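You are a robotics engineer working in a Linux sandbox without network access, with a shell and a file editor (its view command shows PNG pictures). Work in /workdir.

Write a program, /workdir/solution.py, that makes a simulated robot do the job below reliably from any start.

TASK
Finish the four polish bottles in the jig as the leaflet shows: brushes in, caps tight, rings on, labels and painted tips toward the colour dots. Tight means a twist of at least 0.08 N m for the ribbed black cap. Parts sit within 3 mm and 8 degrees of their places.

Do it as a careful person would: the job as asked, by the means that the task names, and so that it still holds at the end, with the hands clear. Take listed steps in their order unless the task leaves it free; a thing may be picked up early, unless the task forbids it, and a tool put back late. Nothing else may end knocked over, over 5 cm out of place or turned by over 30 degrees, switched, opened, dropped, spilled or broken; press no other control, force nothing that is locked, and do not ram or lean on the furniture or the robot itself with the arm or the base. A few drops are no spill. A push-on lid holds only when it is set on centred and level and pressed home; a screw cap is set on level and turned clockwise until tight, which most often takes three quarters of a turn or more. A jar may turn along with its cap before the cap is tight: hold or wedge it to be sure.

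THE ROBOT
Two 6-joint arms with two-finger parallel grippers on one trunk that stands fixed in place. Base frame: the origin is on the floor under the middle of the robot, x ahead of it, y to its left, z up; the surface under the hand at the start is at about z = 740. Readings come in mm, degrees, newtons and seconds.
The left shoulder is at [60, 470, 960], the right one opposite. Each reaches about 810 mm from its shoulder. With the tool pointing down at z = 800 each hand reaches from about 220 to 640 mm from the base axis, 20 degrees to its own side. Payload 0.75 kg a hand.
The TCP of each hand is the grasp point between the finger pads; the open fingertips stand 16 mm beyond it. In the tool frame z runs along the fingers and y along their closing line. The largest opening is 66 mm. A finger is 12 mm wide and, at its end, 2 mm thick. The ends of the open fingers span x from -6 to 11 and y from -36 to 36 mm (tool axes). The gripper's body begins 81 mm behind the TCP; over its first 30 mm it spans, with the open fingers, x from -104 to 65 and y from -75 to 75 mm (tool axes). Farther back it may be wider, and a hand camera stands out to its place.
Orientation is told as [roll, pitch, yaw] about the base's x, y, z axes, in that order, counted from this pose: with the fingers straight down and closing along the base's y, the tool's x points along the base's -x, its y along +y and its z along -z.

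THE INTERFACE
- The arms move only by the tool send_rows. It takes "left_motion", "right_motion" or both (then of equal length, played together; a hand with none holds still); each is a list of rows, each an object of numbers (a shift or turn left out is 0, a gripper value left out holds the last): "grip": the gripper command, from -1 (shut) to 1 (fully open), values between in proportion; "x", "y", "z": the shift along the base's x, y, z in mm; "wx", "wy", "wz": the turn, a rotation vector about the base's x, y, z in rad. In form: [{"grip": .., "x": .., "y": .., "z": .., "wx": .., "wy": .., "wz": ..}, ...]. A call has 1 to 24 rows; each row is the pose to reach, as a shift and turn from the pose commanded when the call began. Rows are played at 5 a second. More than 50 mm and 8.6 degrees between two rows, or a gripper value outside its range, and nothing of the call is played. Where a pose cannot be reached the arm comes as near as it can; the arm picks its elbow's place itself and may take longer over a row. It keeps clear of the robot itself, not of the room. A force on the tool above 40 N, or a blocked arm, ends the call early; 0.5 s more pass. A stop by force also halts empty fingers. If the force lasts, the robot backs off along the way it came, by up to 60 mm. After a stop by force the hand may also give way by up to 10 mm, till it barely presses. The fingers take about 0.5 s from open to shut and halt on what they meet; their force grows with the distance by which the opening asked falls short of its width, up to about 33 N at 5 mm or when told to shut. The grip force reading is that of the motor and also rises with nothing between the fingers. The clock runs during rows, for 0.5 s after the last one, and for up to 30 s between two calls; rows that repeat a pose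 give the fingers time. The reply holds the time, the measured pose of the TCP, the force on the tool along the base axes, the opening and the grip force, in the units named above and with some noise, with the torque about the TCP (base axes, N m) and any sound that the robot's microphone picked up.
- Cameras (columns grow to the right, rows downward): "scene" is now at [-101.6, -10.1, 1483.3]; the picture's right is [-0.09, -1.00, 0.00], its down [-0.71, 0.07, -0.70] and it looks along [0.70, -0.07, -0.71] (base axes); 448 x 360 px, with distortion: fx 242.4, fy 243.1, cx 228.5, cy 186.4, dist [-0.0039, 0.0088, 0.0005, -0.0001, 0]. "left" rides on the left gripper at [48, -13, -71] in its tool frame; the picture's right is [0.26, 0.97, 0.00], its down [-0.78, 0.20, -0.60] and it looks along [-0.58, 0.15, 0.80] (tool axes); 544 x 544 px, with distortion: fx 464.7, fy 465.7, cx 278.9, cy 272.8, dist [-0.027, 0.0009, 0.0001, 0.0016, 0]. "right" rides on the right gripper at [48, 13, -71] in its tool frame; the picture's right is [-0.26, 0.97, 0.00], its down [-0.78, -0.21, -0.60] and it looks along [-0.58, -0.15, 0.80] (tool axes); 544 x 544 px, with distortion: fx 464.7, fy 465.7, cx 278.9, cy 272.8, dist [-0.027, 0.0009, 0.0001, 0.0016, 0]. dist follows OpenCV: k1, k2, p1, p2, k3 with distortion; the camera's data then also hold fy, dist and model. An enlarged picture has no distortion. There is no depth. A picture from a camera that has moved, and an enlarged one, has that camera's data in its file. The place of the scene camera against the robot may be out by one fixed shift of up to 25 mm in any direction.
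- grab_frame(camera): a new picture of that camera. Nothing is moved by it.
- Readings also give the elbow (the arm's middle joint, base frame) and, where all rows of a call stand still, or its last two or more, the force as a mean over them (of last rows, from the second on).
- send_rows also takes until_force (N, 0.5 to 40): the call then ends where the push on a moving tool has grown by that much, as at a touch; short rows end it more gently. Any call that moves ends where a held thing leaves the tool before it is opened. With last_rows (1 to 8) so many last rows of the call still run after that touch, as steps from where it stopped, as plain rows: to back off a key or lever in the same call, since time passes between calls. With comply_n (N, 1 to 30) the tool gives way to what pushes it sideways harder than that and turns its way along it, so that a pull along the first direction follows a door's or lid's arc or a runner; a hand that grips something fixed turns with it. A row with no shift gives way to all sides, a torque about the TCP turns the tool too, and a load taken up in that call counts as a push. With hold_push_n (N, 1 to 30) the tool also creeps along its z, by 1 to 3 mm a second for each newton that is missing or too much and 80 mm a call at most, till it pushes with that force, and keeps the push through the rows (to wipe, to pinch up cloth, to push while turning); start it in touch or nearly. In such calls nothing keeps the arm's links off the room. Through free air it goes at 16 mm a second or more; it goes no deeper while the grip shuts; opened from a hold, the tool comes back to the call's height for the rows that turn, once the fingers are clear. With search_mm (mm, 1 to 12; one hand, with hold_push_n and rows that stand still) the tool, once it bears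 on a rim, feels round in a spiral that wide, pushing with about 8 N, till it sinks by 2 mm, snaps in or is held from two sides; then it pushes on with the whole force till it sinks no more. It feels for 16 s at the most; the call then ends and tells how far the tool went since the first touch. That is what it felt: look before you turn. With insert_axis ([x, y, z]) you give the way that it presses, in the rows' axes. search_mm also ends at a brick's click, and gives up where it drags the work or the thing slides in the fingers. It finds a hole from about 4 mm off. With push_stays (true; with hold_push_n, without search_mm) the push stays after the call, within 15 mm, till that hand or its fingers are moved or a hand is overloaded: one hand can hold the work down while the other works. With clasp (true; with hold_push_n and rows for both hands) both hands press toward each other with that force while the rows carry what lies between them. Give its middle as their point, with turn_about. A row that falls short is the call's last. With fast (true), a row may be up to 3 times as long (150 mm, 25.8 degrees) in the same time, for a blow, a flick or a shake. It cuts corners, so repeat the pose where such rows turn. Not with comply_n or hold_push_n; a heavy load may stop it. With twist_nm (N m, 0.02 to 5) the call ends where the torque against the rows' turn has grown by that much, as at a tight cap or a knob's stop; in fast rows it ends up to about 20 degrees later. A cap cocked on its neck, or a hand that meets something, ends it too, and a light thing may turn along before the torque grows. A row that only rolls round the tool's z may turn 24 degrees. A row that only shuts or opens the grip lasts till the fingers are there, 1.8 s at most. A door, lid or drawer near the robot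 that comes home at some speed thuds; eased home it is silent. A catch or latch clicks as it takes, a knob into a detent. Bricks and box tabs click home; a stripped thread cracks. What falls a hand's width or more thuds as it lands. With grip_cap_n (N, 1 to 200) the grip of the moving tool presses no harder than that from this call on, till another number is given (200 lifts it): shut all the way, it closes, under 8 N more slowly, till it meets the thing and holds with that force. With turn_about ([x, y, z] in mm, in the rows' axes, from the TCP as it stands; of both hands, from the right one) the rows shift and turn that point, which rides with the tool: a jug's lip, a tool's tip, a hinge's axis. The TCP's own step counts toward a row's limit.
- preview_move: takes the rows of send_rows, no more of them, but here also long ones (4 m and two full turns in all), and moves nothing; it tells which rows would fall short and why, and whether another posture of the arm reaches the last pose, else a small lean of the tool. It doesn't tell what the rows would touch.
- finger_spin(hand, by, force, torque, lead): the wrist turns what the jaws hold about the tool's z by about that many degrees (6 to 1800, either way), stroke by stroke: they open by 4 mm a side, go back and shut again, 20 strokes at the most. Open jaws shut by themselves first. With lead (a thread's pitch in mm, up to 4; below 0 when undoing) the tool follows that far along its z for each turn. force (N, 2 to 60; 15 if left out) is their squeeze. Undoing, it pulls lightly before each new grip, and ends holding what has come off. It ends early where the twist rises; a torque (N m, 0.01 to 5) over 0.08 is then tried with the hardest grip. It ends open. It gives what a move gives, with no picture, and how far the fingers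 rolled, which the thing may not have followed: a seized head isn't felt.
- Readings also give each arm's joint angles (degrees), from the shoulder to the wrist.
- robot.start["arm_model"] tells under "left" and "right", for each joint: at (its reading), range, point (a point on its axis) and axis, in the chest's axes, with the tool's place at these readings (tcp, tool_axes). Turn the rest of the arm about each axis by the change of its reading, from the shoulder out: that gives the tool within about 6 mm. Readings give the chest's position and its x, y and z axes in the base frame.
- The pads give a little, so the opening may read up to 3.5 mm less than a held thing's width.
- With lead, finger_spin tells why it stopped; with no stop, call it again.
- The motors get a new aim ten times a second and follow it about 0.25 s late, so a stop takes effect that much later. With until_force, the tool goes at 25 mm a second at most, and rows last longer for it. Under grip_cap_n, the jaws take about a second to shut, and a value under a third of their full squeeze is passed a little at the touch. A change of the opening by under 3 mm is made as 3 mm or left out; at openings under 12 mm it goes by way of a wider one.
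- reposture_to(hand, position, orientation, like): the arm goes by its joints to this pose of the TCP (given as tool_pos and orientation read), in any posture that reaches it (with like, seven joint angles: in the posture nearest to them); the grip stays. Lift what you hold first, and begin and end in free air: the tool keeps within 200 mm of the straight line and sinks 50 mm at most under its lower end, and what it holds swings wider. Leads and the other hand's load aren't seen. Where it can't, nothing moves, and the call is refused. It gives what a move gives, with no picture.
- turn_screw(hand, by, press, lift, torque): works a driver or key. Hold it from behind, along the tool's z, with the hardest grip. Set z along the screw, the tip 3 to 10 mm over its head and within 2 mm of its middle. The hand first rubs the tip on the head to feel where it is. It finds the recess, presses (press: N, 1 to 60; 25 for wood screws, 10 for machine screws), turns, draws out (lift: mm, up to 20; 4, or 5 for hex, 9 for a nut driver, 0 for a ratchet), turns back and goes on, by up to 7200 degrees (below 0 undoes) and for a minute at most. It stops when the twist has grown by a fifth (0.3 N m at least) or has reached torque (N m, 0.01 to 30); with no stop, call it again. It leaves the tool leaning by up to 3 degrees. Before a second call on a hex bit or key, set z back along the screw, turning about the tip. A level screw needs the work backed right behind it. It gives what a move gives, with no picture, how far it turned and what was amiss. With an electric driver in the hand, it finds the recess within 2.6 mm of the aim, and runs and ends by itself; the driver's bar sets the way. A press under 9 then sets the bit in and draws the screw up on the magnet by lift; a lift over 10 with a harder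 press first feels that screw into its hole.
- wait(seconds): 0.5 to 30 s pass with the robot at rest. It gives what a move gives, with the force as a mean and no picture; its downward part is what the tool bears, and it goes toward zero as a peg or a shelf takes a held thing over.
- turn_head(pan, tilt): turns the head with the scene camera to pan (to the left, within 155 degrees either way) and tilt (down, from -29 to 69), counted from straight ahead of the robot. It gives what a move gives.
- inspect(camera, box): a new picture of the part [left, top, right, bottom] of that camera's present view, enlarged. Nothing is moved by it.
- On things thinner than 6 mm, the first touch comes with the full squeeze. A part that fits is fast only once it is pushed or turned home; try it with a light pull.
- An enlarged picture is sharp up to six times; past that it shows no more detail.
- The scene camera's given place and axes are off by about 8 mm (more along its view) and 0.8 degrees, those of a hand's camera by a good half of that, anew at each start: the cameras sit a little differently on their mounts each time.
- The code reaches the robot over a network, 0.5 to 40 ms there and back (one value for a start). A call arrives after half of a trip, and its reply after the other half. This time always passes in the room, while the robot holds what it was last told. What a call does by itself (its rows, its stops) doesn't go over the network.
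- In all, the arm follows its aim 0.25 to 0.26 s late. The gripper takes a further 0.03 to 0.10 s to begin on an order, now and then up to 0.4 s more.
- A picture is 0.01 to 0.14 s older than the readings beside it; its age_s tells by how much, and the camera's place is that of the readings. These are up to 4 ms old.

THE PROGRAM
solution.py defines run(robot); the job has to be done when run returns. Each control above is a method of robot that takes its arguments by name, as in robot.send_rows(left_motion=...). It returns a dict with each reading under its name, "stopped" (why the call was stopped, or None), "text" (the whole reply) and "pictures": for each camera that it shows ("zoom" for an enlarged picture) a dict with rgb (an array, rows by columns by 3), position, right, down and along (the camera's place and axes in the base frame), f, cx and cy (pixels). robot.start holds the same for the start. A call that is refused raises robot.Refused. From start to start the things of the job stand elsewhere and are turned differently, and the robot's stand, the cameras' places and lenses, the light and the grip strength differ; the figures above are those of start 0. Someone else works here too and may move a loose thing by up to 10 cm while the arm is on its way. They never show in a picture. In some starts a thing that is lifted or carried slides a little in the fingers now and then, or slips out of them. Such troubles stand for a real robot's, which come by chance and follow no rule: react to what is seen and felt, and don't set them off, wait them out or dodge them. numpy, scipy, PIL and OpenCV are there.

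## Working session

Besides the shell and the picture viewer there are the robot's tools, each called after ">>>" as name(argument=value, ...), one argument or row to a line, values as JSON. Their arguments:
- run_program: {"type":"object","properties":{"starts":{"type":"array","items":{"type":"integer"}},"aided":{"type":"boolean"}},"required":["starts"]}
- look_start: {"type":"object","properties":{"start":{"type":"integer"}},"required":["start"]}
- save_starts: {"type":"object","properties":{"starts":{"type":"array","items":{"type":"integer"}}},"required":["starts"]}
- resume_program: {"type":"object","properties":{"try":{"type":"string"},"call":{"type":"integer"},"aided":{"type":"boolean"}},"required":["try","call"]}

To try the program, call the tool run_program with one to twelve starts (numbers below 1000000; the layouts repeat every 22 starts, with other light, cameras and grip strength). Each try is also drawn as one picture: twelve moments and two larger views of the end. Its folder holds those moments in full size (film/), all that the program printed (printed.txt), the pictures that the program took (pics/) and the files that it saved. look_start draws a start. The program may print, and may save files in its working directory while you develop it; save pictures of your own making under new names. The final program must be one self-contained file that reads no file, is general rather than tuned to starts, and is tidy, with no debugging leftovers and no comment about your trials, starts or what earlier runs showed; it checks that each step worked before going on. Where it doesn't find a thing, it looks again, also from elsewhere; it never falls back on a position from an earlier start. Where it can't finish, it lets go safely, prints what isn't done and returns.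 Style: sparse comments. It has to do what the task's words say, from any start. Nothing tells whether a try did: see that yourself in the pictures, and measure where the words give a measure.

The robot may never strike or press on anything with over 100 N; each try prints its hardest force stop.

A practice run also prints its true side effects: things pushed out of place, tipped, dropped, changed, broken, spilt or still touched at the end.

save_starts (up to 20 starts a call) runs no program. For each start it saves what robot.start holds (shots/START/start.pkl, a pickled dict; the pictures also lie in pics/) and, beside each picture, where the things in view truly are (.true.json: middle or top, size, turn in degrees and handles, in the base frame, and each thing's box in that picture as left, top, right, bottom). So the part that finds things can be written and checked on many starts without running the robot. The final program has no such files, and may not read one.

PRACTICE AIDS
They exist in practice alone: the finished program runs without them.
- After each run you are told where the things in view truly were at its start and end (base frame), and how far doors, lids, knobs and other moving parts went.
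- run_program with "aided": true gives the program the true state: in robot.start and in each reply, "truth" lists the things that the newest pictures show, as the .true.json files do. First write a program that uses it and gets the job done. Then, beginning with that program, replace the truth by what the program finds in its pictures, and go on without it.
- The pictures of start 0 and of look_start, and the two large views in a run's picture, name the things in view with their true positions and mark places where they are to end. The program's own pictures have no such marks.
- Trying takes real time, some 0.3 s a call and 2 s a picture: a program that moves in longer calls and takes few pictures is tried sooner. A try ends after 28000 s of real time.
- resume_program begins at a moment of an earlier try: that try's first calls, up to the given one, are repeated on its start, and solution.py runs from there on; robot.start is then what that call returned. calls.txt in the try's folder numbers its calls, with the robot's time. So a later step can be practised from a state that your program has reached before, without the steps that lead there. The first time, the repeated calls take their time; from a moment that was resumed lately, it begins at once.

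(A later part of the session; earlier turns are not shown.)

```bash
cd /workdir && sed -n 900,1400p solution.py
```

```text
        view = View(picture["rgb"] * self.balance, picture["f"], (picture["cx"], picture["cy"]),
                    self.place(self.q), self.screens(), self.slop)
        view.camera, view.q = self, self.q
        return view

    def doubt(self, q, about):
        """Covariance of the pose that a thing at that place seems to have."""
        J = self.jacobian(q, about)
        return J @ self.cov @ J.T + self.jitter(q, about)

    def jitter(self, q, about):
        J = np.hstack([slides(np.eye(3)), screws(np.eye(3), self.place(q)[:3, 3], about)])
        return J @ spread(0.4, 0.4, 0.4, *[self.wobble] * 3) @ J.T


class Head(Camera):
    wobble, slop = 0.02, 4.0

    def __init__(self, robot):
        super().__init__(robot, "scene", [15, 15, 15, 0.8, 0.8, 0.8])
        self.given = picture_pose(self.lens)

    def place(self, q):
        return moved(self.given, self.errors)

    def jacobian(self, q, about):
        return np.hstack([slides(np.eye(3)), screws(np.eye(3), self.place(q)[:3, 3], about)])


PAD = np.array([3.4, 0.0, 12.0])
LENS = np.array([48.05, 0.0, -70.95])
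FRICTION = np.array([0.27, 0.68, 0.42, 0.12, 0.15, 0.27])
RUN_UP = np.array([0.4, 1.2, 0.6, 1.0, 1.2, 0.8])
GIVE = np.array([0.75, 0.16, 0.15, 0.75, 0.35, 0.0])


def sag(q):
    """How far the command has to lead each joint to bear the arm's weight."""
    T, places, axes = chain(q)
    links = ((1, 0.8, places[2] / 2), (2, 0.7, (places[2] + places[3]) / 2),
             (5, 0.9, places[3] + 90 * T[:3, 2] - 5 * T[:3, 0]))
    lean = np.cross(Z, axes)
    return GIVE * 9.81e-3 * sum(mass * np.sum((centre - places) * lean, 1) * (np.arange(6) <= last)
                                for last, mass, centre in links)


def yielding(q):
    """For each newton on the fingertips, by how many degrees the joints give way and by how many millimetres the tips."""
    T, places, axes = chain(q)
    levers = np.cross(axes, apply(T, PAD) - places)
    turns = GIVE[:, None] * levers / 1000
    return turns, levers.T @ np.radians(turns)


class Arm(Camera):
    """Its errors: six joint offsets, a shift of the shoulder, a step of the camera on its mount."""
    wobble, slop = 0.15, 1.5

    def __init__(self, robot, name):
        super().__init__(robot, name, [1.5, 1.5, 1.5, 3, 3, 3, 6, 6, 4, 4, 4, 4, 0.5, 0.5, 0.5])
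        self.side = 1 if name == "left" else -1
        self.shoulder = np.array([60.0, 470.0 * self.side, 960.0])
        self.read(robot.start)
        self.slack, self.grip, self.sighted = np.zeros(6), 1.0, False
        self.load = self.held = None
        self.order, self.spindle = self.lead(self.q), 0 * Z
        axes = self.nominal(self.q)[:3, :3].T @ picture_pose(self.lens)[:3, :3]
        self.given = pose(LENS - Y * 12.72 * self.side, axes)

    def read(self, reply):
        R = Rotation.from_euler("xyz", reply[self.name + "_orientation"], degrees=True).as_matrix() @ DOWN
        q = joints_for(pose(np.array(reply[self.name + "_tool_pos"]) - self.shoulder, R))
        told = np.array(reply[self.name + "_joint angles"])[[0, 1, 3, 4, 5, 6]]
        told = told * ((-1, 1, 1, -1, 1, -1) if self.side > 0 else 1)
        self.q = q if np.all(np.abs(q - told) < 1.5) else told
        self.opening = reply[self.name + "_opening"]
        self.force, self.twist = reply[self.name + "_contact_force"], reply[self.name + "_moment"][2]
        self.stopped = reply.get("stopped")

    def nominal(self, q):
        return shifted(chain(q)[0], self.shoulder)

    def lead(self, q):
        return self.nominal(q + sag(q) + FRICTION * self.slack)

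    def tool(self, q=None):
        return shifted(self.nominal((self.q if q is None else q) + self.errors[:6]), self.errors[6:9])

    def joints(self, T):
        """NaN where out of reach, or where the elbow would swing out to the side, toward the wall."""
        q = joints_for(shifted(T, -self.shoulder - self.errors[6:9])) - self.errors[:6]
        swing, lean = np.radians(q[..., :1]), np.radians(q[..., 1:2])
        outward = self.side * np.sin(swing) * (UPPER_ARM[0] * np.cos(lean) + UPPER_ARM[2] * np.sin(lean))
        return np.where(outward < 55, q, np.nan)

    def mount(self):
        return moved(self.given, self.errors[9:])

    def place(self, q):
        return self.tool(q) @ self.mount()

    def jacobian(self, q, about):
        T, places, axes = chain(q + self.errors[:6])
        return np.hstack([screws(axes, places + self.shoulder + self.errors[6:9], about), slides(np.eye(3)),
                          slides(T[:3, :3].T), screws(T[:3, :3].T, self.place(q)[:3, 3], about)])

    def screens(self):
        return [Body(fingers(self.opening), self.tool())]

    def dropped(self):
        return self.load is not None and self.opening < 3

    def play(self, orders, grips=None, **options):
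        """Sends commanded poses, split up as far as the limits on rows ask."""
        rows, last = [], self.order
        for i, order in enumerate(orders):
            step = gap(order, last)
            count = int(max(norm(step[:3]) / 48, norm(step[3:]) / 8.3)) + 1
            rows += [(moved(last, step * k / count), self.grip if grips is None else grips[i])
                     for k in range(1, count + 1)]
            last = order
        for first in range(0, len(rows), 24):
            batch = rows[first:first + 24]
            steps = [gap(order, self.order) * np.r_[1, 1, 1, [np.pi / 180] * 3] for order, _ in batch]
            motion = [dict(zip(("x", "y", "z", "wx", "wy", "wz", "grip"), map(float, (*step, grip))))
                      for step, (_, grip) in zip(steps, batch)]
            try:
                self.read(self.robot.send_rows(**{self.name + "_motion": motion}, **options))
            except self.robot.Refused as refusal:
                raise Trouble(f"a move was refused: {refusal}")
            self.order, self.grip = batch[-1]
            if self.stopped:
                self.slack = np.zeros(6)
                self.order, self.spindle = self.lead(self.q), 0.1 * Z
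                return False
        return True

    def anchor(self):
        """Reckons the commanded pose anew after a free move; the spindle averages what these tell of its z axis."""
        order = self.lead(self.q)
        self.order, self.spindle = order, 0.95 * order[:3, :3].T @ self.order[:3, :3] @ self.spindle + Z

    def follow(self, path, free=True, hold=1, **options):
        """Runs through joint angles, leading each joint by its friction and its sag."""
        orders, last = [], self.q
        for q in path:
            slack = np.where(np.abs(q - last) > 0.02, np.sign(q - last), self.slack)
            reverses, self.slack = any(slack[:3] != self.slack[:3]), slack
            orders += [self.lead(last)] * (reverses and not orders) + [self.lead(q)]
            last = q
        done = self.play(orders + orders[-1:] * hold, **options)
        if self.dropped():
            raise Trouble(f"the {self.load.kind} has slipped out")
        if free and done:
            self.anchor()
        return done

    def line(self, T, pace=8.0, **options):
        """Moves the tool straight to a pose, by that many millimetres a row."""
        start = self.tool()
        step = gap(T, start)
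        shares = np.linspace(0, 1, int(max(norm(step[:3]) / pace, norm(step[3:]) / 5)) + 2)[1:]
        path = self.joints(np.array([moved(start, step * share) for share in shares]))
        path = path[np.isfinite(path).all(1)]
        if len(path) < 0.6 * len(shares):
            raise Trouble("out of reach")
        return self.follow(path, **options)

    def miss(self, T, point=PAD):
        return gap(T, self.tool(), apply(self.tool(), point))

    def push(self):
        """By how many millimetres the command lies lower than the last free move has needed."""
        return self.lead(self.q)[2, 3] - self.order[2, 3]

    def nudge(self, step, point=PAD, rows=1):
        about = apply(self.order, point)
        return self.play([moved(self.order, step * (k + 1) / rows, about) for k in range(rows)])

    def shove(self, poses):
        """Creeps through poses with the force that it takes, a little upward so as not to jam; tells how many it met."""
        force, last = np.zeros(2), self.q
        for count, T in enumerate(poses):
            q = self.joints(T)
            if not within_limits(q):
                return count
            self.slack, last = np.where(np.abs(q - last) > 0.02, np.sign(q - last), self.slack), q
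            turns, shifts = yielding(q)
            for _ in range(8):
                order = self.lead(q + turns @ np.r_[force, 0.15 * norm(force)])
                if norm(force) > 20 or not self.nudge(gap(order, self.order), 0 * Z) or self.miss(T)[2] < -6:
                    return count
                force += 0.5 * np.linalg.solve(shifts[:2, :2], self.miss(T)[:2])
                if norm(self.miss(T)[:2]) < 3.5:
                    break
        return len(poses)

    def roll(self, by, pace=8.0, sink=0.0, **options):
        """Turns the last joint alone; clockwise from above for a hand that points down."""
        step = np.r_[-Z * sink, self.order[:3, :3] @ unit(self.spindle) * by]
        count = int(abs(by) / pace + 0.99)
        return self.play([moved(self.order, step * (k + 1) / count) for k in range(count)], **options)

    def settle(self, T, point=PAD, onward=-Z, within=0.6, tries=5):
        """Runs up to a pose, each joint from the side on which it will go on, till friction leaves little miss."""
        trend = self.joints(shifted(T, onward * 15)) - self.joints(T)
        self.slack, mark = np.where(trend < -0.05, -1.0, 1.0), T
        for count in range(tries):
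            q = self.joints(mark)
            if not np.isfinite(q).all():
                raise Trouble("out of reach")
            lags = [RUN_UP + 2 * FRICTION] * 2 + [RUN_UP * k for k in (0.6, 0.3, 0, 0)]
            if not self.play([self.lead(q - self.slack * lag) for lag in lags]):
                raise Trouble("the hand met something")
            miss = self.miss(T, point)
            if norm(np.cross(miss[:3], onward)) < within * (1 + 0.15 * count) and norm(miss[:3]) < 2.5:
                break
            mark = moved(mark, miss * (0.6, 0.6, 0.6, 0.3, 0.3, 0.3), apply(mark, point))
        self.anchor()

    def sweep(self, *corners, pace=40.0):
        """Joint angles along a path through the corners, easing in and out."""
        corners = np.array([self.q, *corners])
        lengths = np.max(np.abs(np.diff(corners, axis=0)) * (10, 10, 7, 5, 5, 5), 1) + 1e-6
        run = np.r_[0, np.cumsum(lengths)]
        count = int(run[-1] / pace + 2)
        pace_of = np.minimum(1, np.minimum(np.arange(count) + 1, count - np.arange(count) - 0.6) / 2.5)
        at = np.cumsum(pace_of) / pace_of.sum() * run[-1]
        return np.stack([np.interp(at, run, corners[:, j]) for j in range(6)], 1)

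    def set_opening(self, opening, hold=3, **options):
        self.play([self.order] * (1 + hold), [np.clip(opening / 33 - 1, -1, 1)] * (1 + hold), **options)


class Calibration:
    """Finds the errors of arms and cameras from pictures of the fingers and of flat things."""

    def __init__(self, cameras):
        self.cameras, self.sightings, self.places, self.marks = cameras, [], [], {}

    def mark(self, body):
        """From now on the body counts as a landmark that lies at a new place."""
        self.marks[body] = len(self.places)
        self.places.append(body.T)

    def add(self, view, fit, body=None):
        """Takes in a fit of a landmark or, with none given, of the fingers."""
        rough = 0.8 if fit.shape.name == "board" else 0.15
        cov = np.linalg.inv(fit.info + np.eye(6) * 1e-4) + spread(rough, rough, rough, 0.1, 0.1, 0.1)
        seen = inv(view.T) @ fit.T
        self.sightings.append((view.camera, view.q, seen, cov, self.marks.get(body)))
        self.solve()
        view.renew()
        fit.T = view.T @ seen
        if body:
            body.T = self.places[self.marks[body]]

    def solve(self):
        ends = np.cumsum([0] + [len(camera.errors) for camera in self.cameras])
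        spans = {camera: slice(a, b) for camera, a, b in zip(self.cameras, ends, ends[1:])}
        sigmas = np.concatenate([camera.sigmas for camera in self.cameras] + [[1e3] * 3] * len(self.places))
        level = np.eye(6)[:, [0, 1, 5]]
        for _ in range(3):
            H = np.diag(sigmas ** -2.0)
            g = H @ np.concatenate([camera.errors for camera in self.cameras] + [np.zeros(3)] * len(self.places))
            for camera, q, seen, cov, index in self.sightings:
                seen = camera.place(q) @ seen
                about = seen[:3, 3]
                J = np.zeros((6, len(sigmas)))
                J[:, spans[camera]] = camera.jacobian(q, about)
                if index is None:
                    J[:, spans[camera]][:, :9] = 0
                    miss = -gap(camera.tool(q), seen)
                else:
                    J[:, ends[-1] + 3 * index:][:, :3] = -level
                    miss, cov = -gap(self.places[index], seen), cov + camera.jitter(q, about)
                W = np.linalg.inv(cov)
                W /= np.sqrt(1 + miss @ W @ miss / 12)
                H += J.T @ W @ J
                g += J.T @ W @ miss
            step = -np.linalg.solve(H, g)
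            for camera, span in spans.items():
                camera.errors, camera.cov = camera.errors + step[span], np.linalg.inv(H[span, span])
            self.places = [moved(T, level @ d) for T, d in zip(self.places, step[ends[-1]:].reshape(-1, 3))]


# ---------------------------------------------------------------- free space

def fixture(*spans):
    return Body(Shape("fixture", [Solid(block(*spans))]), np.eye(4))


STAND = fixture((-200, 188), (-700, 700), (700, 838))
CLUTTER = fixture((200, 800), (-500, 520), (700, 802))


def distances(points, bodies, far=30.0, floor=TABLE):
    """How far each point is from the table and the bodies, counted up to a limit."""
    cloud = points.reshape(-1, 3)
    d = np.minimum(cloud[:, 2] - floor, far)
    x, y, z = np.ascontiguousarray(cloud.T)
    for body in bodies:
        for solid in body.shape.solids:
            corners = apply(body.T, solid.points)
            low, high = corners.min(0) - far, corners.max(0) + far
            near = np.flatnonzero((z < high[2]) & (x > low[0]) & (x < high[0]) & (y > low[1]) & (y < high[1]))
            if len(near):
                d[near] = np.minimum(d[near], solid.distance(apply(inv(body.T), cloud[near])))
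    return d.reshape(points.shape[:-1])


def carried(poses, points):
    return points @ np.swapaxes(poses[..., :3, :3], -1, -2) + poses[..., None, :3, 3]


def room(poses, points, bodies, far=30.0):
    """For each tool pose, the least distance of the points that ride on it."""
    return np.concatenate([distances(carried(poses[i:i + 200], points), bodies, far).min(-1)
                           for i in range(0, len(poses), 200)] + [[]])


def poses_from(places, axes):
    T = np.zeros(np.broadcast_shapes(places.shape[:-1], axes.shape[:-2]) + (4, 4))
    T[..., :3, :3], T[..., :3, 3], T[..., 3, 3] = axes, places, 1
    return T


def raised(arm, q, height, bend=0.0):
    """Joint angles with the tool that much higher, drawn in as far as the reach and the elbow's least bend ask."""
    T = arm.tool(q)
    inward = -unit((T[:3, 3] - HAND * T[:3, 2] - arm.shoulder) * (1, 1, 0))
    for pull in (0, 4, 10, 20, 40):
        up = arm.joints(shifted(T, Z * height + inward * pull))
        if within_limits(up) and up[2] > min(bend, q[2] - 1):
            return up
    return q - np.degrees(height / 550) * np.eye(6)[1]


def route(arm, goal, points, groups, margin=22.0):
    """Corners of a low path to the joint angles that keeps clear of each group of bodies."""
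    def rooms(poses):
        return np.array([room(poses, points, bodies) for bodies in groups])

    start, end = rooms(np.array([arm.tool(), arm.tool(goal)])).T[..., None] - 2
    heights = sorted(itertools.product((0, 25, 55, 90, 140), repeat=2), key=lambda h: max(h) + sum(h))
    best = (-np.inf, None)
    for first, second in heights:
        corners = np.array([arm.q, raised(arm, arm.q, first, 31), raised(arm, goal, second, 31), goal])
        legs = [np.linspace(a, b, int(np.abs(b - a).max() / 2) + 2) for a, b in zip(corners, corners[1:])]
        poses = np.array([arm.tool(q) for q in np.vstack(legs)])
        run = np.r_[0, np.cumsum(norm(np.diff(carried(poses, circle(36, 16, 4)), axis=0)).max(1))]
        wanted = np.minimum(np.minimum(start + 0.25 * run, end + 0.25 * (run[-1] - run)), margin)
        upright = np.r_[np.ones(len(legs[0])), np.zeros(len(legs[1])), np.ones(len(legs[2]))] > 0
        wanted[:, upright] = np.minimum(np.minimum(start, end), 6)
        spare = np.min(rooms(poses) - wanted)
        if spare >= 0:
            return corners[1:]
        best = max(best, (spare, corners[1:]), key=lambda option: option[0])
    if best[0] < -12:
        raise Trouble("no clear path")
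    return best[1]


POSTURES = np.array([aim(azimuth, tilt, roll) for tilt in (0, 12, 24, 36, 48, 58)
                     for azimuth in range(0, 360, 20 if tilt else 360) for roll in range(-180, 180, 20)])


def viewpoints(arm, at, distance):
    """Joint angles, tool poses and camera places from which a point shows between the fingers."""
    mount = arm.mount()
    sight = mount[:3, :3] @ unit(np.array([0, -0.12, 1]))
    eyes = at - distance * POSTURES @ sight
    poses = poses_from(eyes - POSTURES @ mount[:3, 3], POSTURES)
    q = arm.joints(poses)
    keep = within_limits(q) & (np.abs(q[:, 3]) < 70) & (eyes[:, 2] > at[2] + 0.35 * distance)
    return q[keep], poses[keep], eyes[keep]


# ------------------------------------------------------------------ grasps

TILTS = np.arange(-135, 136, 9)
HOVER = 50.0
STAND_OFF = pose(Z * -45)


def pinches(shape, closings, width, holds):
    """Tool poses in the thing's frame for each closing line and each (contact, depth, cost)."""
    axes = np.array([turn(y * tilt) @ np.stack([np.cross(y, z), y, z], 1)
                     for y in closings for z in [X if abs(y[2]) > 0.5 else -Z]
                     for tilt in (around(9) if abs(y[2]) > 0.5 else TILTS)])
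    found = []
    for contact, depth, cost in holds:
        tools = poses_from(np.array(contact) - axes @ (PAD[0], 0, depth), axes)
        points = carried(tools, finger_points(width + 1.5))
        clear = np.min([solid.distance(points).min(1) for solid in shape.solids], 0) > 0
        found.append((tools[clear], np.full(clear.sum(), width), np.full(clear.sum(), float(cost))))
    return found


@functools.cache
def grasps(kind):
    """Tool poses in the part's frame, the widths that they hold and how much they are to be avoided."""
    def level(*azimuths):
        return [turn(Z * azimuth) @ X for azimuth in azimuths]

    if kind == "bottle":
        shape = bottle(None)
        found = (pinches(shape, level(*around(90)), 28.0, [(Z * 3, 9.5, 0), (Z * -3, 8, 0.2), (Z * 5, 12, 0.6)])
                 + pinches(shape, level(*around(15)), 12.4, [(Z * 18.5, 12, 2.0)])
                 + pinches(shape, (Z, -Z), 48.0, [(Z * 0, 9, 1.0)]))
    elif kind == "cap":
        found = (pinches(CAP, level(*around(15)), 19.8, [(Z * 5, 7, 0), (Z * 2, 11, 0.3)])
                 + pinches(CAP, (Z, -Z), 36.0, [(Z * 0, 10, 1.0)]))
        for tools, _, costs in found:
            costs += 1.5 * (angle(tools[:, :3, :3] @ (LENS - PAD), Z) < 10)  # seen end on, its tilt would not show
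    elif kind == "ring":
        found = []
        for azimuth in range(-48, 49, 12):
            skew = abs(azimuth) / 70
            holds = [(Z * 0, 12.7, skew), (Z * 1.5, 13, skew + 0.5), (Z * 2.5, 14, skew + 1.2)]
            found += pinches(ring(None), level(azimuth, azimuth + 180), 28.0, holds)
        found += pinches(ring(None), (Y, -Y), 50.6, [((0, -11.3, 4), 10.5, 5.0)])
    else:
        found = pinches(BRUSH, level(*around(15)), 9.0, [(Z * 20.5, 11.5, 0), (Z * 21.5, 13, 0.4), (Z * 21, 14.5, 1.5)])
        for tools, _, costs in found:
            costs += 3.5 * (tools[:, 2, 0] > 0.2)  # the head would hide the stem from the hand's camera
    return tuple(np.concatenate(column) for column in zip(*found))


def hand_points(opening):
    return np.vstack([finger_points(opening), HAND_BODY])


def hull(points):
    return points[ConvexHull(points).vertices]


def hemmed(tools, costs, bodies, points=HAND_BODY[::3]):
    """The costs of tool poses, raised where the back of the hand comes near something."""
    ok = np.isfinite(costs)
    spare = room(tools[ok], points, bodies, 20)
    costs[ok] += np.where(spare < 6, np.inf, 2 * ramp(spare, 20, 6))
    return costs


def strain(arm, tools, rise=25.0):
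    """How awkward tool poses are; infinite if they, or those somewhat above, are out of reach."""
    q, above = arm.joints(tools), arm.joints(shifted(tools, Z * np.array(rise)[..., None]))
    spare = np.minimum(q - JOINT_LOW, JOINT_HIGH - q)
    tilt = angle(tools[..., :3, 2], -Z)
    cost = (ramp(spare, 15, 0).sum(-1) + 2 * ramp(above[..., 2], 38, 24) + (tilt / 50) ** 2
            + ramp(tools[..., 2, 0], 0, -0.7) + np.abs(q[..., 5]) / 400 + np.abs(q[..., 3]) / 90)
    ok = within_limits(q) & within_limits(above) & (tilt < 75)
    ok[ok] = (tools[ok][:, 2, :3] @ hull(hand_points(20)).T).min(1) + tools[ok][:, 2, 3] > TABLE + 1
    return np.where(ok, cost, np.inf)


def blindness(arm, tools):
    """How badly the hand's camera looks down on what the fingers hold."""
    slant = angle(tools[..., :3, :3] @ (arm.mount()[:3, 3] - PAD), Z)
    return np.where(slant > 62, np.inf, 2 * ramp(slant, 42, 62))


def crowding(tool, width, bodies, back):
    """The best opening for coming to a pose from that far back, and how tight it is; infinite if it hits."""
    best = (np.inf, None)
    poses = np.array([tool] + [shifted(tool, Z * 5 + back * share) for share in (0, 0.3, 0.6, 1)])
    for extra in (16, 8):
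        opening = min(width + extra, 66)
        d = distances(carried(poses, hand_points(opening)), bodies, 12)
        if d.min() > 0.5:
            fine = len(finger_points(opening))
            cost = 1.5 * ramp(d[1:, :fine].min(), 5.5, 0) + 2 * ramp(d[:, fine:].min(), 12, 0) + 0.8 * (extra < 10)
            best = min(best, (cost, opening), key=lambda option: option[0])
            if cost < 0.8:
                break
    return best


def resting(part, spot, R):
    T = pose((*spot, 0), R)
    return shifted(T, Z * (TABLE - apply(T, part.shape.points)[:, 2].min()))


def stages(part, spots):
    """Poses in which a part can be put down for a new grasp."""
    kinds = [np.eye(3)] * (part.kind != "brush")
    if part.kind == "cap" and part.T[2, 2] < -0.7:
        kinds.append(turn(X * 180))
    if part.kind == "brush" or (part.kind != "ring" and part.T[2, 2] < 0.7):
        lowest = min(range(4), key=lambda k: quarter(part.T, k)[2, 0])
        kinds.append(turn(Y * 90) @ turn(Z * -90 * lowest))
    return np.array([resting(part, spot, turn(Z * yaw) @ R) for spot in spots for R in kinds for yaw in around(18)])


class Move:
    """One grasp and the pose to which it carries the part."""

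    def __init__(self, arm, reach, grasp, width, opening, target, final, cost):
        self.arm, self.reach, self.grasp, self.width, self.opening = arm, reach, grasp, width, opening
        self.target, self.final, self.cost = target, final, cost
```

```bash
cd /workdir && sed -n 1400,1900p solution.py
```

```text
        self.target, self.final, self.cost = target, final, cost


def plan_move(arm, part, goals, spots, bodies, rise, slant=0.0, direct=True):
    """The first move of the cheapest way to one of the goals, or None. The grasp may be askew by the slant."""
    tools, widths, flaws = grasps(part.kind)
    if max(part.tries, part.grasped) > 3:  # after failures, other directions get their turn
        flaws = flaws + 1 + np.sin(tools[:, :3, 2] @ np.random.default_rng(part.tries + part.grasped).normal(0, 3, 3))
    askew = [np.eye(4)] if not slant else [inv(part.T) @ moved(part.T, np.r_[0, 0, 0, axis * slant])
                                           for axis in (X, -X, Y, -Y, Z, -Z)]
    targets = np.concatenate([goals, stages(part, spots).reshape(-1, 4, 4)])
    final = np.arange(len(targets)) < len(goals)
    poses = targets[:, None] @ tools
    heights, weights = np.where(final, HOVER, 25)[:, None], np.where(final, 1.5, 0.7)[:, None]
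    placing = hemmed(poses, weights * strain(arm, poses, heights), bodies)
    placing[final] += blindness(arm, poses[final])
    onward = np.where(final, 0, np.inf)
    for _ in range(2):
        onward[~final] = (placing[~final] + flaws + (placing + onward[:, None]).min(0)).min(1) + 2.5
    if not direct:
        onward[final] = np.inf
    placing = placing + onward[:, None]
    poses = part.T @ np.array(askew)[:, None] @ tools
    picking = np.where(within_limits(arm.joints(poses @ STAND_OFF)), strain(arm, poses, rise) + flaws, np.inf)
    total = picking + placing.min(0)
    best = None
    for variant, i in zip(*np.unravel_index(np.argsort(total, axis=None)[:500], total.shape)):
        if total[variant, i] >= (best.cost if best else np.inf):
            break
        reach = askew[variant] @ tools[i]
        tool = part.T @ reach
        tight, opening = crowding(tool, widths[i] + slant / 3, bodies, -tool[:3, 2] * 40)
        for k in np.argsort(placing[:, i])[:6 * (opening is not None)]:
            cost = picking[variant, i] + tight + placing[k, i]
            if cost < (best.cost if best else np.inf):
                cost += crowding(targets[k] @ tools[i], widths[i] - 6, bodies, Z * 40)[0]
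            if cost < (best.cost if best else np.inf):
                best = Move(arm, reach, tools[i], widths[i], opening, targets[k], final[k], cost)
    return best


# ------------------------------------------------------- drawing the jig near

SHOULDERS = np.array([(60, 470), (60, -470)])
JIG_RIM = np.vstack([grid(np.linspace(-150, 150, 9), (-33, 33)), grid((-150, 150), (0,))])


def plane(states, points):
    """Points of the jig for states of x, y and yaw in radians."""
    c, s = np.cos(states[..., None, 2]), np.sin(states[..., None, 2])
    x, y = points[..., 0], points[..., 1]
    return np.stack([c * x - s * y, s * x + c * y], -1) + states[..., None, :2]


def state_of(T):
    return np.r_[T[:2, 3], np.radians(heading(T[:3, 0]))]


def remoteness(states):
    """By how many millimetres the jig misses a place where the arms can work upright over all its pockets."""
    pockets = plane(states, POCKETS)
    reach = norm(pockets[..., None, :] - SHOULDERS)
    return (np.maximum(reach.min(-1).max(-1) - 555, 0) + np.maximum(reach.max((-1, -2)) - 645, 0)
            + np.maximum(305 - pockets[..., 0].min(-1), 0))


def dragged(states, pins, ends, spin_radius, steps=10):
    """The states through which the jig slides while a pin in it is drawn straight to a point."""
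    track = []
    for left in range(steps, 0, -1):
        arm = plane(states, pins[:, None])[:, 0] - states[:, :2]
        step = (ends - states[:, :2] - arm) / left
        shift = ((spin_radius ** 2 * step + arm * np.sum(arm * step, 1, keepdims=True))
                 / (spin_radius ** 2 + np.sum(arm ** 2, 1, keepdims=True)))
        states = states + np.c_[shift, (arm[:, 0] * shift[:, 1] - arm[:, 1] * shift[:, 0]) / spin_radius ** 2]
        track.append(states)
    return np.array(track)


def clearance_from(bodies):
    """A function that tells, for states of the jig, how far it is from the bodies."""
    taken = np.ones((300, 400), np.uint8)
    for body in bodies:
        for solid in body.shape.solids:
            stamp(taken, (apply(body.T, solid.points)[:, 1::-1] + (600, 0)) / 3, 0)
    free = 3 * (cv2.distanceTransform(taken, cv2.DIST_L2, 3) - cv2.distanceTransform(1 - taken, cv2.DIST_L2, 3))

    def clearance(states):
        cells = np.int32((plane(states, JIG_RIM) + (0, 600)) / 3 + 0.5)
        return free[np.clip(cells[..., 0], 0, 299), np.clip(cells[..., 1], 0, 399)].min(-1)

    return clearance


def cheapest(states, costs, count=30):
    """The numbers of the cheapest states that differ from each other, the best first."""
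    order = np.argsort(costs)
    _, distinct = np.unique(np.round(states[order] / (35, 35, 0.3)), axis=0, return_index=True)
    return order[np.sort(distinct)[:count]]


def plan_pull(T, slots, bodies):
    """The first of the pulls that bring the jig near: the arm's number, the pocket and where it is drawn to."""
    clearance = clearance_from(bodies)
    steps = np.vstack([circle(length, 0, 24) for length in (30, 55, 85, 120, 160, 200)])[:, :2]
    states, spent, firsts, best = state_of(T)[None], np.zeros(1), None, (np.inf, None)
    for _ in range(4):
        parent, slot, step = np.int32(grid(range(len(states)), slots, range(len(steps)))).T
        starts = plane(states[parent], POCKETS[slot, None])[:, 0]
        ends = starts + steps[step]
        reach = np.maximum(*(norm(points[:, None] - SHOULDERS) for points in (starts, ends)))
        keep = (reach.min(1) < 650) & (starts[:, 0] > 222) & (ends[:, 0] > 250) & (ends[:, 0] < 580)
        parent, slot, step, ends, reach = (column[keep] for column in (parent, slot, step, ends, reach))
        tracks = np.array([dragged(states[parent], POCKETS[slot], ends, radius) for radius in (80, 110)])
        wanted = np.minimum(clearance(states)[parent] + np.outer(np.linspace(0, 0.2, 10), norm(steps[step])), 18)
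        squeeze = np.maximum(wanted - clearance(tracks), 0).mean(1).max(0)
        spent = (spent[parent] + 12 + 0.04 * norm(steps[step]) + 12 * squeeze + 0.3 * np.maximum(reach.min(1) - 600, 0)
                 + 40 * np.abs(tracks[0, -1, :, 2] - tracks[1, -1, :, 2]))
        firsts = np.c_[reach.argmin(1), slot, ends] if firsts is None else firsts[parent]
        states = tracks[:, -1].mean(0)
        total = spent + 1.5 * remoteness(states)
        beam = cheapest(states, total)
        if not len(beam):
            break
        best = min(best, (total[beam[0]], firsts[beam[0]]), key=lambda option: option[0])
        states, spent, firsts = states[beam], spent[beam], firsts[beam]
    if best[1] is None:
        raise Trouble("the jig is out of reach")
    return int(best[1][0]), int(best[1][1]), best[1][2:]


# ---------------------------------------------------- pushing the jig back

SIDES = np.array([flat(x, 33 * side, 0, -90 * side) for x in (-135, -72, 0, 72, 135) for side in (-1, 1)]
                 + [flat(150 * side, 0, 0, 90 + 90 * side) for side in (-1, 1)])
PUSHES = np.int32(grid(range(len(SIDES)), (-15, 0, 15), (12, 25, 45, 70, 100)))
STACK = np.vstack([shape.surface + Z * up for shape, up in ((bottle(None), 0), (ring(None), 17), (CAP, 30))])
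ROW = fixture((-122, 122), (-34, 17), (JIG_TOP, JIG_TOP + 56))
LEDGE = fixture((-200, 170), (-700, 700), (700, 850))
SHUT = Solid(np.vstack([finger(side, 0) for side in (-1, 1)]))
BERTH, OVERLOOK = 10.0, 75.0


def poses_of(states, z=JIG_TOP):
    return np.array([flat(x, y, z, np.degrees(yaw)) for x, y, yaw in states])


def slid(states, shifts):
    """States of the jig after shifts in its own frame."""
    return np.concatenate([plane(states, shifts[..., None, :2])[..., 0, :], states[..., 2:] + shifts[..., 2:]], -1)


def astray(states, home):
    """How far the jig is from its own place, in percent of the allowed 50 mm and 30 degrees."""
    return 100 * np.hypot(norm(states[..., :2] - home[:2]) / 50, wrap(np.degrees(states[..., 2] - home[2])) / 30)


def pushed(side, slant, length, count=9, spin_radius=95):
    """The shifts, in its own frame, through which the jig slides under a push of steady direction on a side."""
    at, force = SIDES[side][:3, 3], turn(Z * slant) @ SIDES[side][:3, 0]
    spin = np.cross(at, force) / spin_radius ** 2
    runs = np.linspace(0, length / norm(force + np.cross(spin, at)), count)
    shifts = [turn(np.degrees(spin * run / 2)) @ force * run * np.sinc(spin[2] * run / 2 / np.pi) for run in runs]
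    return np.array(shifts) + np.outer(runs, spin)


@functools.cache
def touches(side):
    """Tool poses in the jig's frame at which the shut fingers touch a side, clear of the bottles; and their costs."""
    axes = POSTURES[(POSTURES[:, 0, 2] > -0.05) & (POSTURES[:, 2, 2] < -0.6)]
    points = carried(poses_from(0 * Z, axes), finger_points(0))
    rise = -15 - points[..., 2].min(1)
    foremost = np.where(points[..., 2] + rise[:, None] < 1, points[..., 0], -np.inf).argmax(1)
    tools = SIDES[side] @ poses_from(np.c_[-points[np.arange(len(axes)), foremost, :2], rise], axes)
    stacks = np.vstack([STACK + seat for seat in BOTTLE_SEATS if norm(seat - SIDES[side][:3, 3]) < 90])
    spare = np.minimum([SHUT.distance(apply(inv(tool), stacks)).min() for tool in tools],
                       room(shifted(tools, Z * JIG_TOP), HAND_BODY, [ROW]) - 6)
    tools, spare = tools[spare > 6], spare[spare > 6]
    marks = carried(np.linalg.inv(shifted(tools, Z * OVERLOOK)), np.vstack([mark.points for mark in JIG.marks]))
    shown = (angle(marks - LENS, np.array([-0.6, 0, 0.8])) < 29) & (angle(marks - LENS, np.array([-0.8, 0, 0.6])) > 20)
    return tools, 10 * ramp(spare, 22, 6) + 3 * ramp(shown.sum(1), 90, 20)


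def handling(arms, states, side, bodies, every=1):
    """How awkward it is to touch a side, by arm, state of the jig and way of touching; infinite if it cannot be."""
    jigs, (tools, costs) = poses_of(states), touches(side)
    tools = jigs[:, None] @ shifted(tools[::every], -BERTH * SIDES[side][:3, 0])
    return np.array([hemmed(tools, costs[::every] + strain(arm, tools, OVERLOOK), bodies + [LEDGE],
                            hand_points(0)[::every]) for arm in arms])


def plan_push(arms, T, home, bodies, failed):
    """The first of the pushes that bring the jig home: arm, side, slant, length and the tool's pose on the jig."""
    clearance, shifts = clearance_from(bodies), np.array([pushed(*push) for push in PUSHES])
    states, spent, firsts, best = state_of(T)[None], np.zeros(1), [None], (astray(state_of(T), home), None)
    for _ in range(5):
        ease = np.array([handling(arms, states, side, bodies, 3).min((0, 2)) for side in range(len(SIDES))])
        push, parent = np.nonzero(np.isfinite(ease[PUSHES[:, 0]]))
        tracks = slid(states[parent, None], shifts[push])
        wanted = np.minimum(clearance(states), 13)[parent, None] + PUSHES[push, 2:] * np.linspace(0, 0.25, 9)
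        squeeze = np.maximum(wanted - clearance(tracks), 0).max(1)
        spent = spent[parent] + 4 + 0.02 * PUSHES[push, 2] + 0.1 * np.abs(PUSHES[push, 1]) + 3 * squeeze
        left, options = astray(tracks[:, -1], home), []
        for i in cheapest(tracks[:, -1], spent + left + 2 * ease[PUSHES[push, 0], parent], 50):
            side = PUSHES[push[i], 0]
            costs = handling(arms, tracks[i, ::4], side, bodies).max(1)
            costs[[(arm, side) in failed and not firsts[parent[i]] for arm in arms]] = np.inf
            number, way = np.unravel_index(costs.argmin(), costs.shape)
            if np.isfinite(costs.min()):
                first = firsts[parent[i]] or (arms[number], *PUSHES[push[i]], touches(side)[0][way])
                options.append((spent[i] + 2 * costs.min() + left[i], tracks[i, -1], left[i], first))
        options = sorted(options, key=lambda option: option[0])[:20]
        if not options:
            break
        totals, states, left, firsts = zip(*options)
        states, spent = np.array(states), np.subtract(totals, left)
        best = min(best, (totals[0], firsts[0]), key=lambda option: option[0])
    return best[1]


# -------------------------------------------------------- looking and moving

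class Part(Body):
    """A thing to be placed. It is oriented once its label or its open end is known."""

    def __init__(self, shape, T):
        super().__init__(shape, T)
        self.kind, self.colour = shape.name, shape.tone
        self.located, self.oriented = False, self.kind in ("ring", "brush")
        self.slot, self.done, self.tries, self.grasped, self.views = None, False, 0, 0, []

    @property
    def racked(self):
        return self.kind == "brush" and self.slot is None and self.T[2, 2] > 0.9


AREA = Shape("area", [Solid(lathe((120, 0), (120, 10)))])


def shape_of(kind, slot):
    return {"bottle": bottle(COLOURS[slot]), "ring": ring(COLOURS[slot]), "cap": CAP, "brush": BRUSH}[kind]


class Bench:
    """The robot, what it knows of the things on the table, and how it gets about."""

    def __init__(self, robot):
        self.robot = robot
        self.head = Head(robot)
        self.arms = self.left, self.right = Arm(robot, "left"), Arm(robot, "right")
        self.calibration = Calibration([self.head, *self.arms])
        self.jig, self.boards, self.parts, self.fixtures = None, [], [], [STAND]
        self.limits = np.array([(200, -450), (790, 540)], float)
        self.random, self.lost, self.trouble = np.random.default_rng(0), None, None
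        self.disproved, self.doubted = [], []

    def supports(self):
        return self.boards + [self.jig] * (self.jig is not None)

    def things(self, *but):
        held = [arm.load for arm in self.arms]
        return [body for body in self.supports() + self.parts if body not in (*but, *held)]

    def obstacles(self, *but):
        return self.fixtures + self.things(*but)

    def nearer(self, at):
        return min(self.arms, key=lambda arm: norm(at - arm.shoulder))

    # ---- moving

    def riders(self, arm):
        """Points of the hand and its load."""
        load = [apply(arm.held, arm.load.shape.surface)] if arm.load else []
        return np.vstack([hand_points(arm.opening), *load])

    def travel(self, arm, q, hold):
        if not np.isfinite(q).all():
            raise Trouble("out of reach")
        groups = [self.obstacles()] + [[CLUTTER]] * (arm.load is None)
        if not arm.follow(arm.sweep(*route(arm, q, self.riders(arm), groups)), hold=hold):
            raise Trouble(f"the {arm.name} arm was stopped: {arm.stopped}")

    def go(self, arm, q, hold=2):
        self.park(self.right if arm is self.left else self.left, 330)
        self.travel(arm, q, hold)

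    def park(self, arm, unless_beyond=np.inf):
        T = pose((300, 450 * arm.side, 930), aim(-10 * arm.side))
        if arm.tool()[1, 3] * arm.side < unless_beyond and norm(arm.miss(T)) > 30:
            self.travel(arm, arm.joints(T), 0)

    def overlook(self, at, span):
        """A picture by the scene camera with the arms out of the way."""
        for arm in self.arms:
            self.park(arm)
        return self.head.look(np.array(at, float), span)

    def watch(self, arm, body, earlier=(), wanted=None, slant=42, distances=(170, 220, 280)):
        """Looks at a thing from a new side, if possible from one of the wanted directions."""
        q, poses, eyes = (np.concatenate(column) for column in
                          zip(*[viewpoints(arm, body.at, distance) for distance in distances]))
        toward = unit(eyes - body.at)
        cost = np.abs(angle(toward, Z) - slant) / 25 + norm(eyes - body.at) / 200 + norm(q - arm.q) / 250
        cost += ramp(q[:, 2], 36, 24) + 0.3 * self.random.random(len(cost))
        for view in earlier:
            cost += 2 * ramp(angle(toward, view.eye - body.at), 55, 10)
        if wanted is not None:
            cost += 3 * ramp((toward @ wanted.T).max(1), 0.6, 0.2)
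        order = np.argsort(cost)[:600]
        order = order[room(poses[order], hand_points(66), self.obstacles() + [CLUTTER], 15) > 12][:60]
        if not len(order):
            raise Trouble(f"no view of the {body.shape.name}")
        points = apply(body.T, body.shape.surface[::7])
        best = min(order, key=lambda i: cost[i] + 4 * hidden(eyes[i], points, self.things(body)).mean())
        if arm.opening < 60:
            arm.set_opening(66, 1)
        self.go(arm, q[best])
        return arm.look(body.at, body.shape.radius + 35)

    def scan(self, at):
        return self.watch(self.nearer(at), Body(AREA, pose(at)), distances=(300,))

    # ---- landmarks

    def find_jig(self, near=None):
        """Looks for the jig with the scene camera and, failing that, with the hands' cameras."""
        places = [near] * (near is not None) + [(520, 40), (350, 0), (520, 200), (520, -150)]
        last = self.jig.T if self.jig else None
        filled = [part.slot for part in self.parts if part.kind == "bottle" and part.slot is not None]
        closer = [last[:2, 3], (260, 0), (260, -150), (260, 150), (420, 0)] if self.jig else []
        for count, at in enumerate(places + closer):
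            at = np.r_[at, JIG_TOP]
            view = self.overlook(at, 190) if count < len(places) else self.scan(at)
            for T in [spot_jig(view)] + [spot_jig(view, filled=filled), last] * bool(filled):
                if T is not None:
                    self.jig = self.jig or Body(JIG, T)
                    self.put_jig(T)
                    self.calibration.mark(self.jig)
                    if self.sight_jig(self.head.look(self.jig.at, 165) if count < len(places) else view, learn=True):
                        return
            if last is not None:
                self.put_jig(last)
        raise Trouble("the jig is not in sight")

    def put_jig(self, T):
        self.jig.T = flat(*T[:2, 3], JIG_TOP, heading(T[:3, 0]))
        for part in self.parts:
            if part.slot is not None:
                part.T = self.jig.T @ part.seat

    def sight_jig(self, view, hiding=(), learn=False):
        """The fit of the jig in a picture, or None. It goes into the calibration or else into the jig's pose."""
        cov = view.camera.doubt(view.q, self.jig.at) + spread(6, 6, 1.5, 0.1, 0.1, 2)
        others = self.things(self.jig) + list(hiding)
        starts = [(spot_jig(view, self.jig.T, cov), 2.5), (None, 6), (None, 14)]
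        if view.camera is self.head:
            starts += [(shifted(self.jig.T, step), 4) for step in np.vstack([circle(6, 0, 6), circle(12, 0, 9)])]
        fit = max((Fit([view], JIG, self.jig.T, cov, others, reach, start) for start, reach in starts),
                  key=lambda fit: fit.score)
        if fit.score < (0.6 if fit.count >= 40 else 0.75) or fit.count < 20:
            return None
        if learn:
            self.calibration.add(view, fit, self.jig)
        self.put_jig(self.jig.T if learn else fit.T)
        return fit

    def sight_fingers(self, arm):
        """Finds how the camera sits on the hand from where the fingers show."""
        def worth(fit):
            points, normals, _ = outline(view, fit.shape, fit.T)
            return fit.score - sample(view.tone("black"), (view.project(points) + 5 * normals)[None]).mean()

        arm.set_opening(50)
        view = arm.look()
        shape, tool = view.screens.pop().shape, arm.tool()
        fits = [Fit([view], shape, tool, spread(6, 6, 6, 0.5, 0.5, 0.5), (), 3.5, tool @ pose(d))
                for d in grid(*[range(-12, 13, 6)] * 3)]
        fit = max((fit for fit in fits if fit.score > 0.85), key=worth, default=None)
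        if fit and fit.score > 0.92:
            self.calibration.add(view, fit)
            arm.sighted = True
        arm.set_opening(66, 1)

    def calibrate(self, arm, count):
        """Looks at the jig, each time from where the arm's pose is least certain."""
        if arm.opening < 60:
            arm.set_opening(66, 1)
        for _ in range(2 * count + 1):
            options = []
            for along, distance in ((-50, 170), (50, 170), (0, 240)):
                at = apply(self.jig.T, (along, 0, 0))
                q, poses, eyes = viewpoints(arm, at, distance)
                across = np.abs(poses[:, :3, 1] @ self.jig.T[:3, 0])
                keep = np.flatnonzero((across < 0.75) & (eyes[:, 2] > at[2] + 0.55 * distance))
                keep = self.random.permutation(keep)[:60]
                keep = keep[room(poses[keep], hand_points(66), self.obstacles() + [CLUTTER]) > 28]
                options += [(np.linalg.slogdet(arm.doubt(q[i], at))[1] - norm(q[i] - arm.q) / 150, q[i]) for i in keep]
            if not options:
                break
            self.go(arm, max(options, key=lambda option: option[0])[1])
            if not arm.sighted:
                self.sight_fingers(arm)
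            count -= bool(self.sight_jig(arm.look(), learn=True))
            if count <= 0 and arm.sighted:
                break
        if count > 0:
            raise Trouble(f"the {arm.name} hand gets no good view of the jig")

    def find_board(self, shape, side):
        last = next((board for board in self.boards if board.shape is shape), None)
        if last:
            fit = Fit([self.overlook(last.at, 160)], shape, last.T, spread(4, 4, 2, 0.3, 0.3, 1), [self.jig], 3)
            if fit.score > 0.45 and norm(gap(fit.T, last.T)) < 8:
                return last
        for at, span in (((580, 290 * side), 200), ((520, 250 * side), 260), ((640, 330 * side), 260)):
            fit = spot_board(self.overlook((*at, TABLE), span), shape, [self.jig], last)
            if fit:
                view = self.head.look(fit.T[:3, 3], 160)
                fit = Fit([view], shape, fit.T, spread(8, 8, 4, 0.5, 0.5, 2), [self.jig], 5)
                board = Body(shape, flat(*fit.T[:2, 3], TABLE + 8, heading(fit.T[:3, 0])))
                self.calibration.mark(board)
                self.calibration.add(view, fit, board)
                return board
        if not last:
            raise Trouble("a board is not in sight")
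        return last

    def find_boards(self):
        """Finds the two boards and, from them, the leaflet behind, the other job to the right and the wall."""
        self.boards = [self.find_board(BOTTLE_BOARD, 1), self.find_board(BRUSH_BOARD, -1)]
        rack = self.boards[1]
        self.parts = [part for part in self.parts if not part.racked]
        self.parts += [Part(BRUSH, pose(at)) for at in racked_brushes(self.head.look(rack.at, 160), rack.T)]
        if len(self.fixtures) == 1:
            (back, left), right = self.boards[0].at[:2] + (164, 30), rack.at[1] - 205
            leaflet = np.vstack([grid((x, 950), (-700, left), [z]) for x, z in ((back, TABLE), (back + 130, 1000))])
            self.fixtures += [Body(Shape("fixture", [Solid(leaflet)]), np.eye(4)),
                              fixture((200, 800), (-700, right - 15), (700, 830)),
                              fixture((-200, 950), (left + 285, 900), (700, 1400))]
            self.limits = np.array([(120, right), (back + 40, left + 260)])

    def sight_boards(self, view):
        """Corrects the boards, and the loose things around them, by the edges in a close picture."""
        for board in self.boards:
            fit = max((Fit([view], board.shape, board.T, spread(5, 5, 1, 0.2, 0.2, 1), self.things(board), reach)
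                       for reach in (4, 10)), key=lambda fit: fit.score)
            if fit.score > 0.6 and fit.count >= 14:
                change = flat(*fit.T[:2, 3], board.at[2], heading(fit.T[:3, 0])) @ inv(board.T)
                near = [part for part in self.parts if part.slot is None and norm(part.at - board.at) < 200]
                for body in near + [board]:
                    body.T = change @ body.T

    # ---- parts

    def seek(self, view, shape, most):
        """Adds things of that shape where the picture has patches of its tone that nothing known accounts for."""
        tried, found = [], []
        thick = int(10 * view.scale(view.on_level(view.size / 2, TABLE))) if shape is CAP else 1
        tone, least, largest, span = ("black", 12, 130, 0) if shape is BRUSH else (shape.tone, 110, 5000, 24)
        for _ in range(most):
            known = [apply(body.T, solid.points) for body in self.parts for solid in body.shape.solids
                     if tone in (solid.tone, "black")]
            known += [apply(self.jig.T, mark.points) for mark in JIG.marks[1:]]
            uv, area = view.blobs(tone, 12, known, thick)
            places = view.on_level(uv, TABLE + 18)
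            size = area / view.scale(places) ** 2
            inside = np.all((places[:, :2] > self.limits[0]) & (places[:, :2] < self.limits[1]), 1)
            for place in places[inside & (size > least) & (size < largest)]:
                if all(norm(place - other) > 4 for other, _ in tried):
                    tried.append((place, detect([view], shape, place, span, self.things(), self.supports())))
            fits = [fit for _, fit in tried if fit and fit.score > 0.5 and fit.count > 25
                    and view.shows(view.project(apply(fit.T, shape.surface))).mean() > 0.7
                    and all(norm(fit.T[:3, 3] - part.at) > 15 for part in self.parts + self.disproved
                            if (part.kind, part.colour) == (shape.name, shape.tone))]
            if not fits:
                break
            found.append(Part(shape, max(fits, key=lambda fit: fit.score).T))
            self.parts.append(found[-1])
        return found

    def missing(self, kind=None):
        """Shapes of the things not yet found, with their numbers."""
        wanted = [(shape_of(kind, slot), 1) for kind in ("bottle", "ring") for slot in range(4)]
        wanted += [(CAP, 4), (BRUSH, 4)]
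        counts = [(shape, count - sum((part.kind, part.colour) == (shape.name, shape.tone) for part in self.parts))
                  for shape, count in wanted]
        return [(shape, count) for shape, count in counts if count > 0 and kind in (None, shape.name)]

    def survey(self, kind=None):
        """Looks over the table till all the things, or those of one kind, are found."""
        self.find_boards()
        left, right = (board.at[:2] for board in self.boards)
        tiles = [left, right - (40, 20), (560, 30), (340, -230), (340, 270), (320, 20), (660, -260), (600, 430)]
        for at in [self.lost] * (self.lost is not None) + tiles:
            wanted = self.missing(kind)
            view = wanted and self.overlook((*at, TABLE + 15), 165)
            for shape, count in wanted:
                self.seek(view, shape, count)
        for board, kinds in zip(self.boards, (("bottle", "ring"), ("cap",))):
            wanted = [(shape, count) for shape, count in self.missing(kind) if shape.name in kinds]
```

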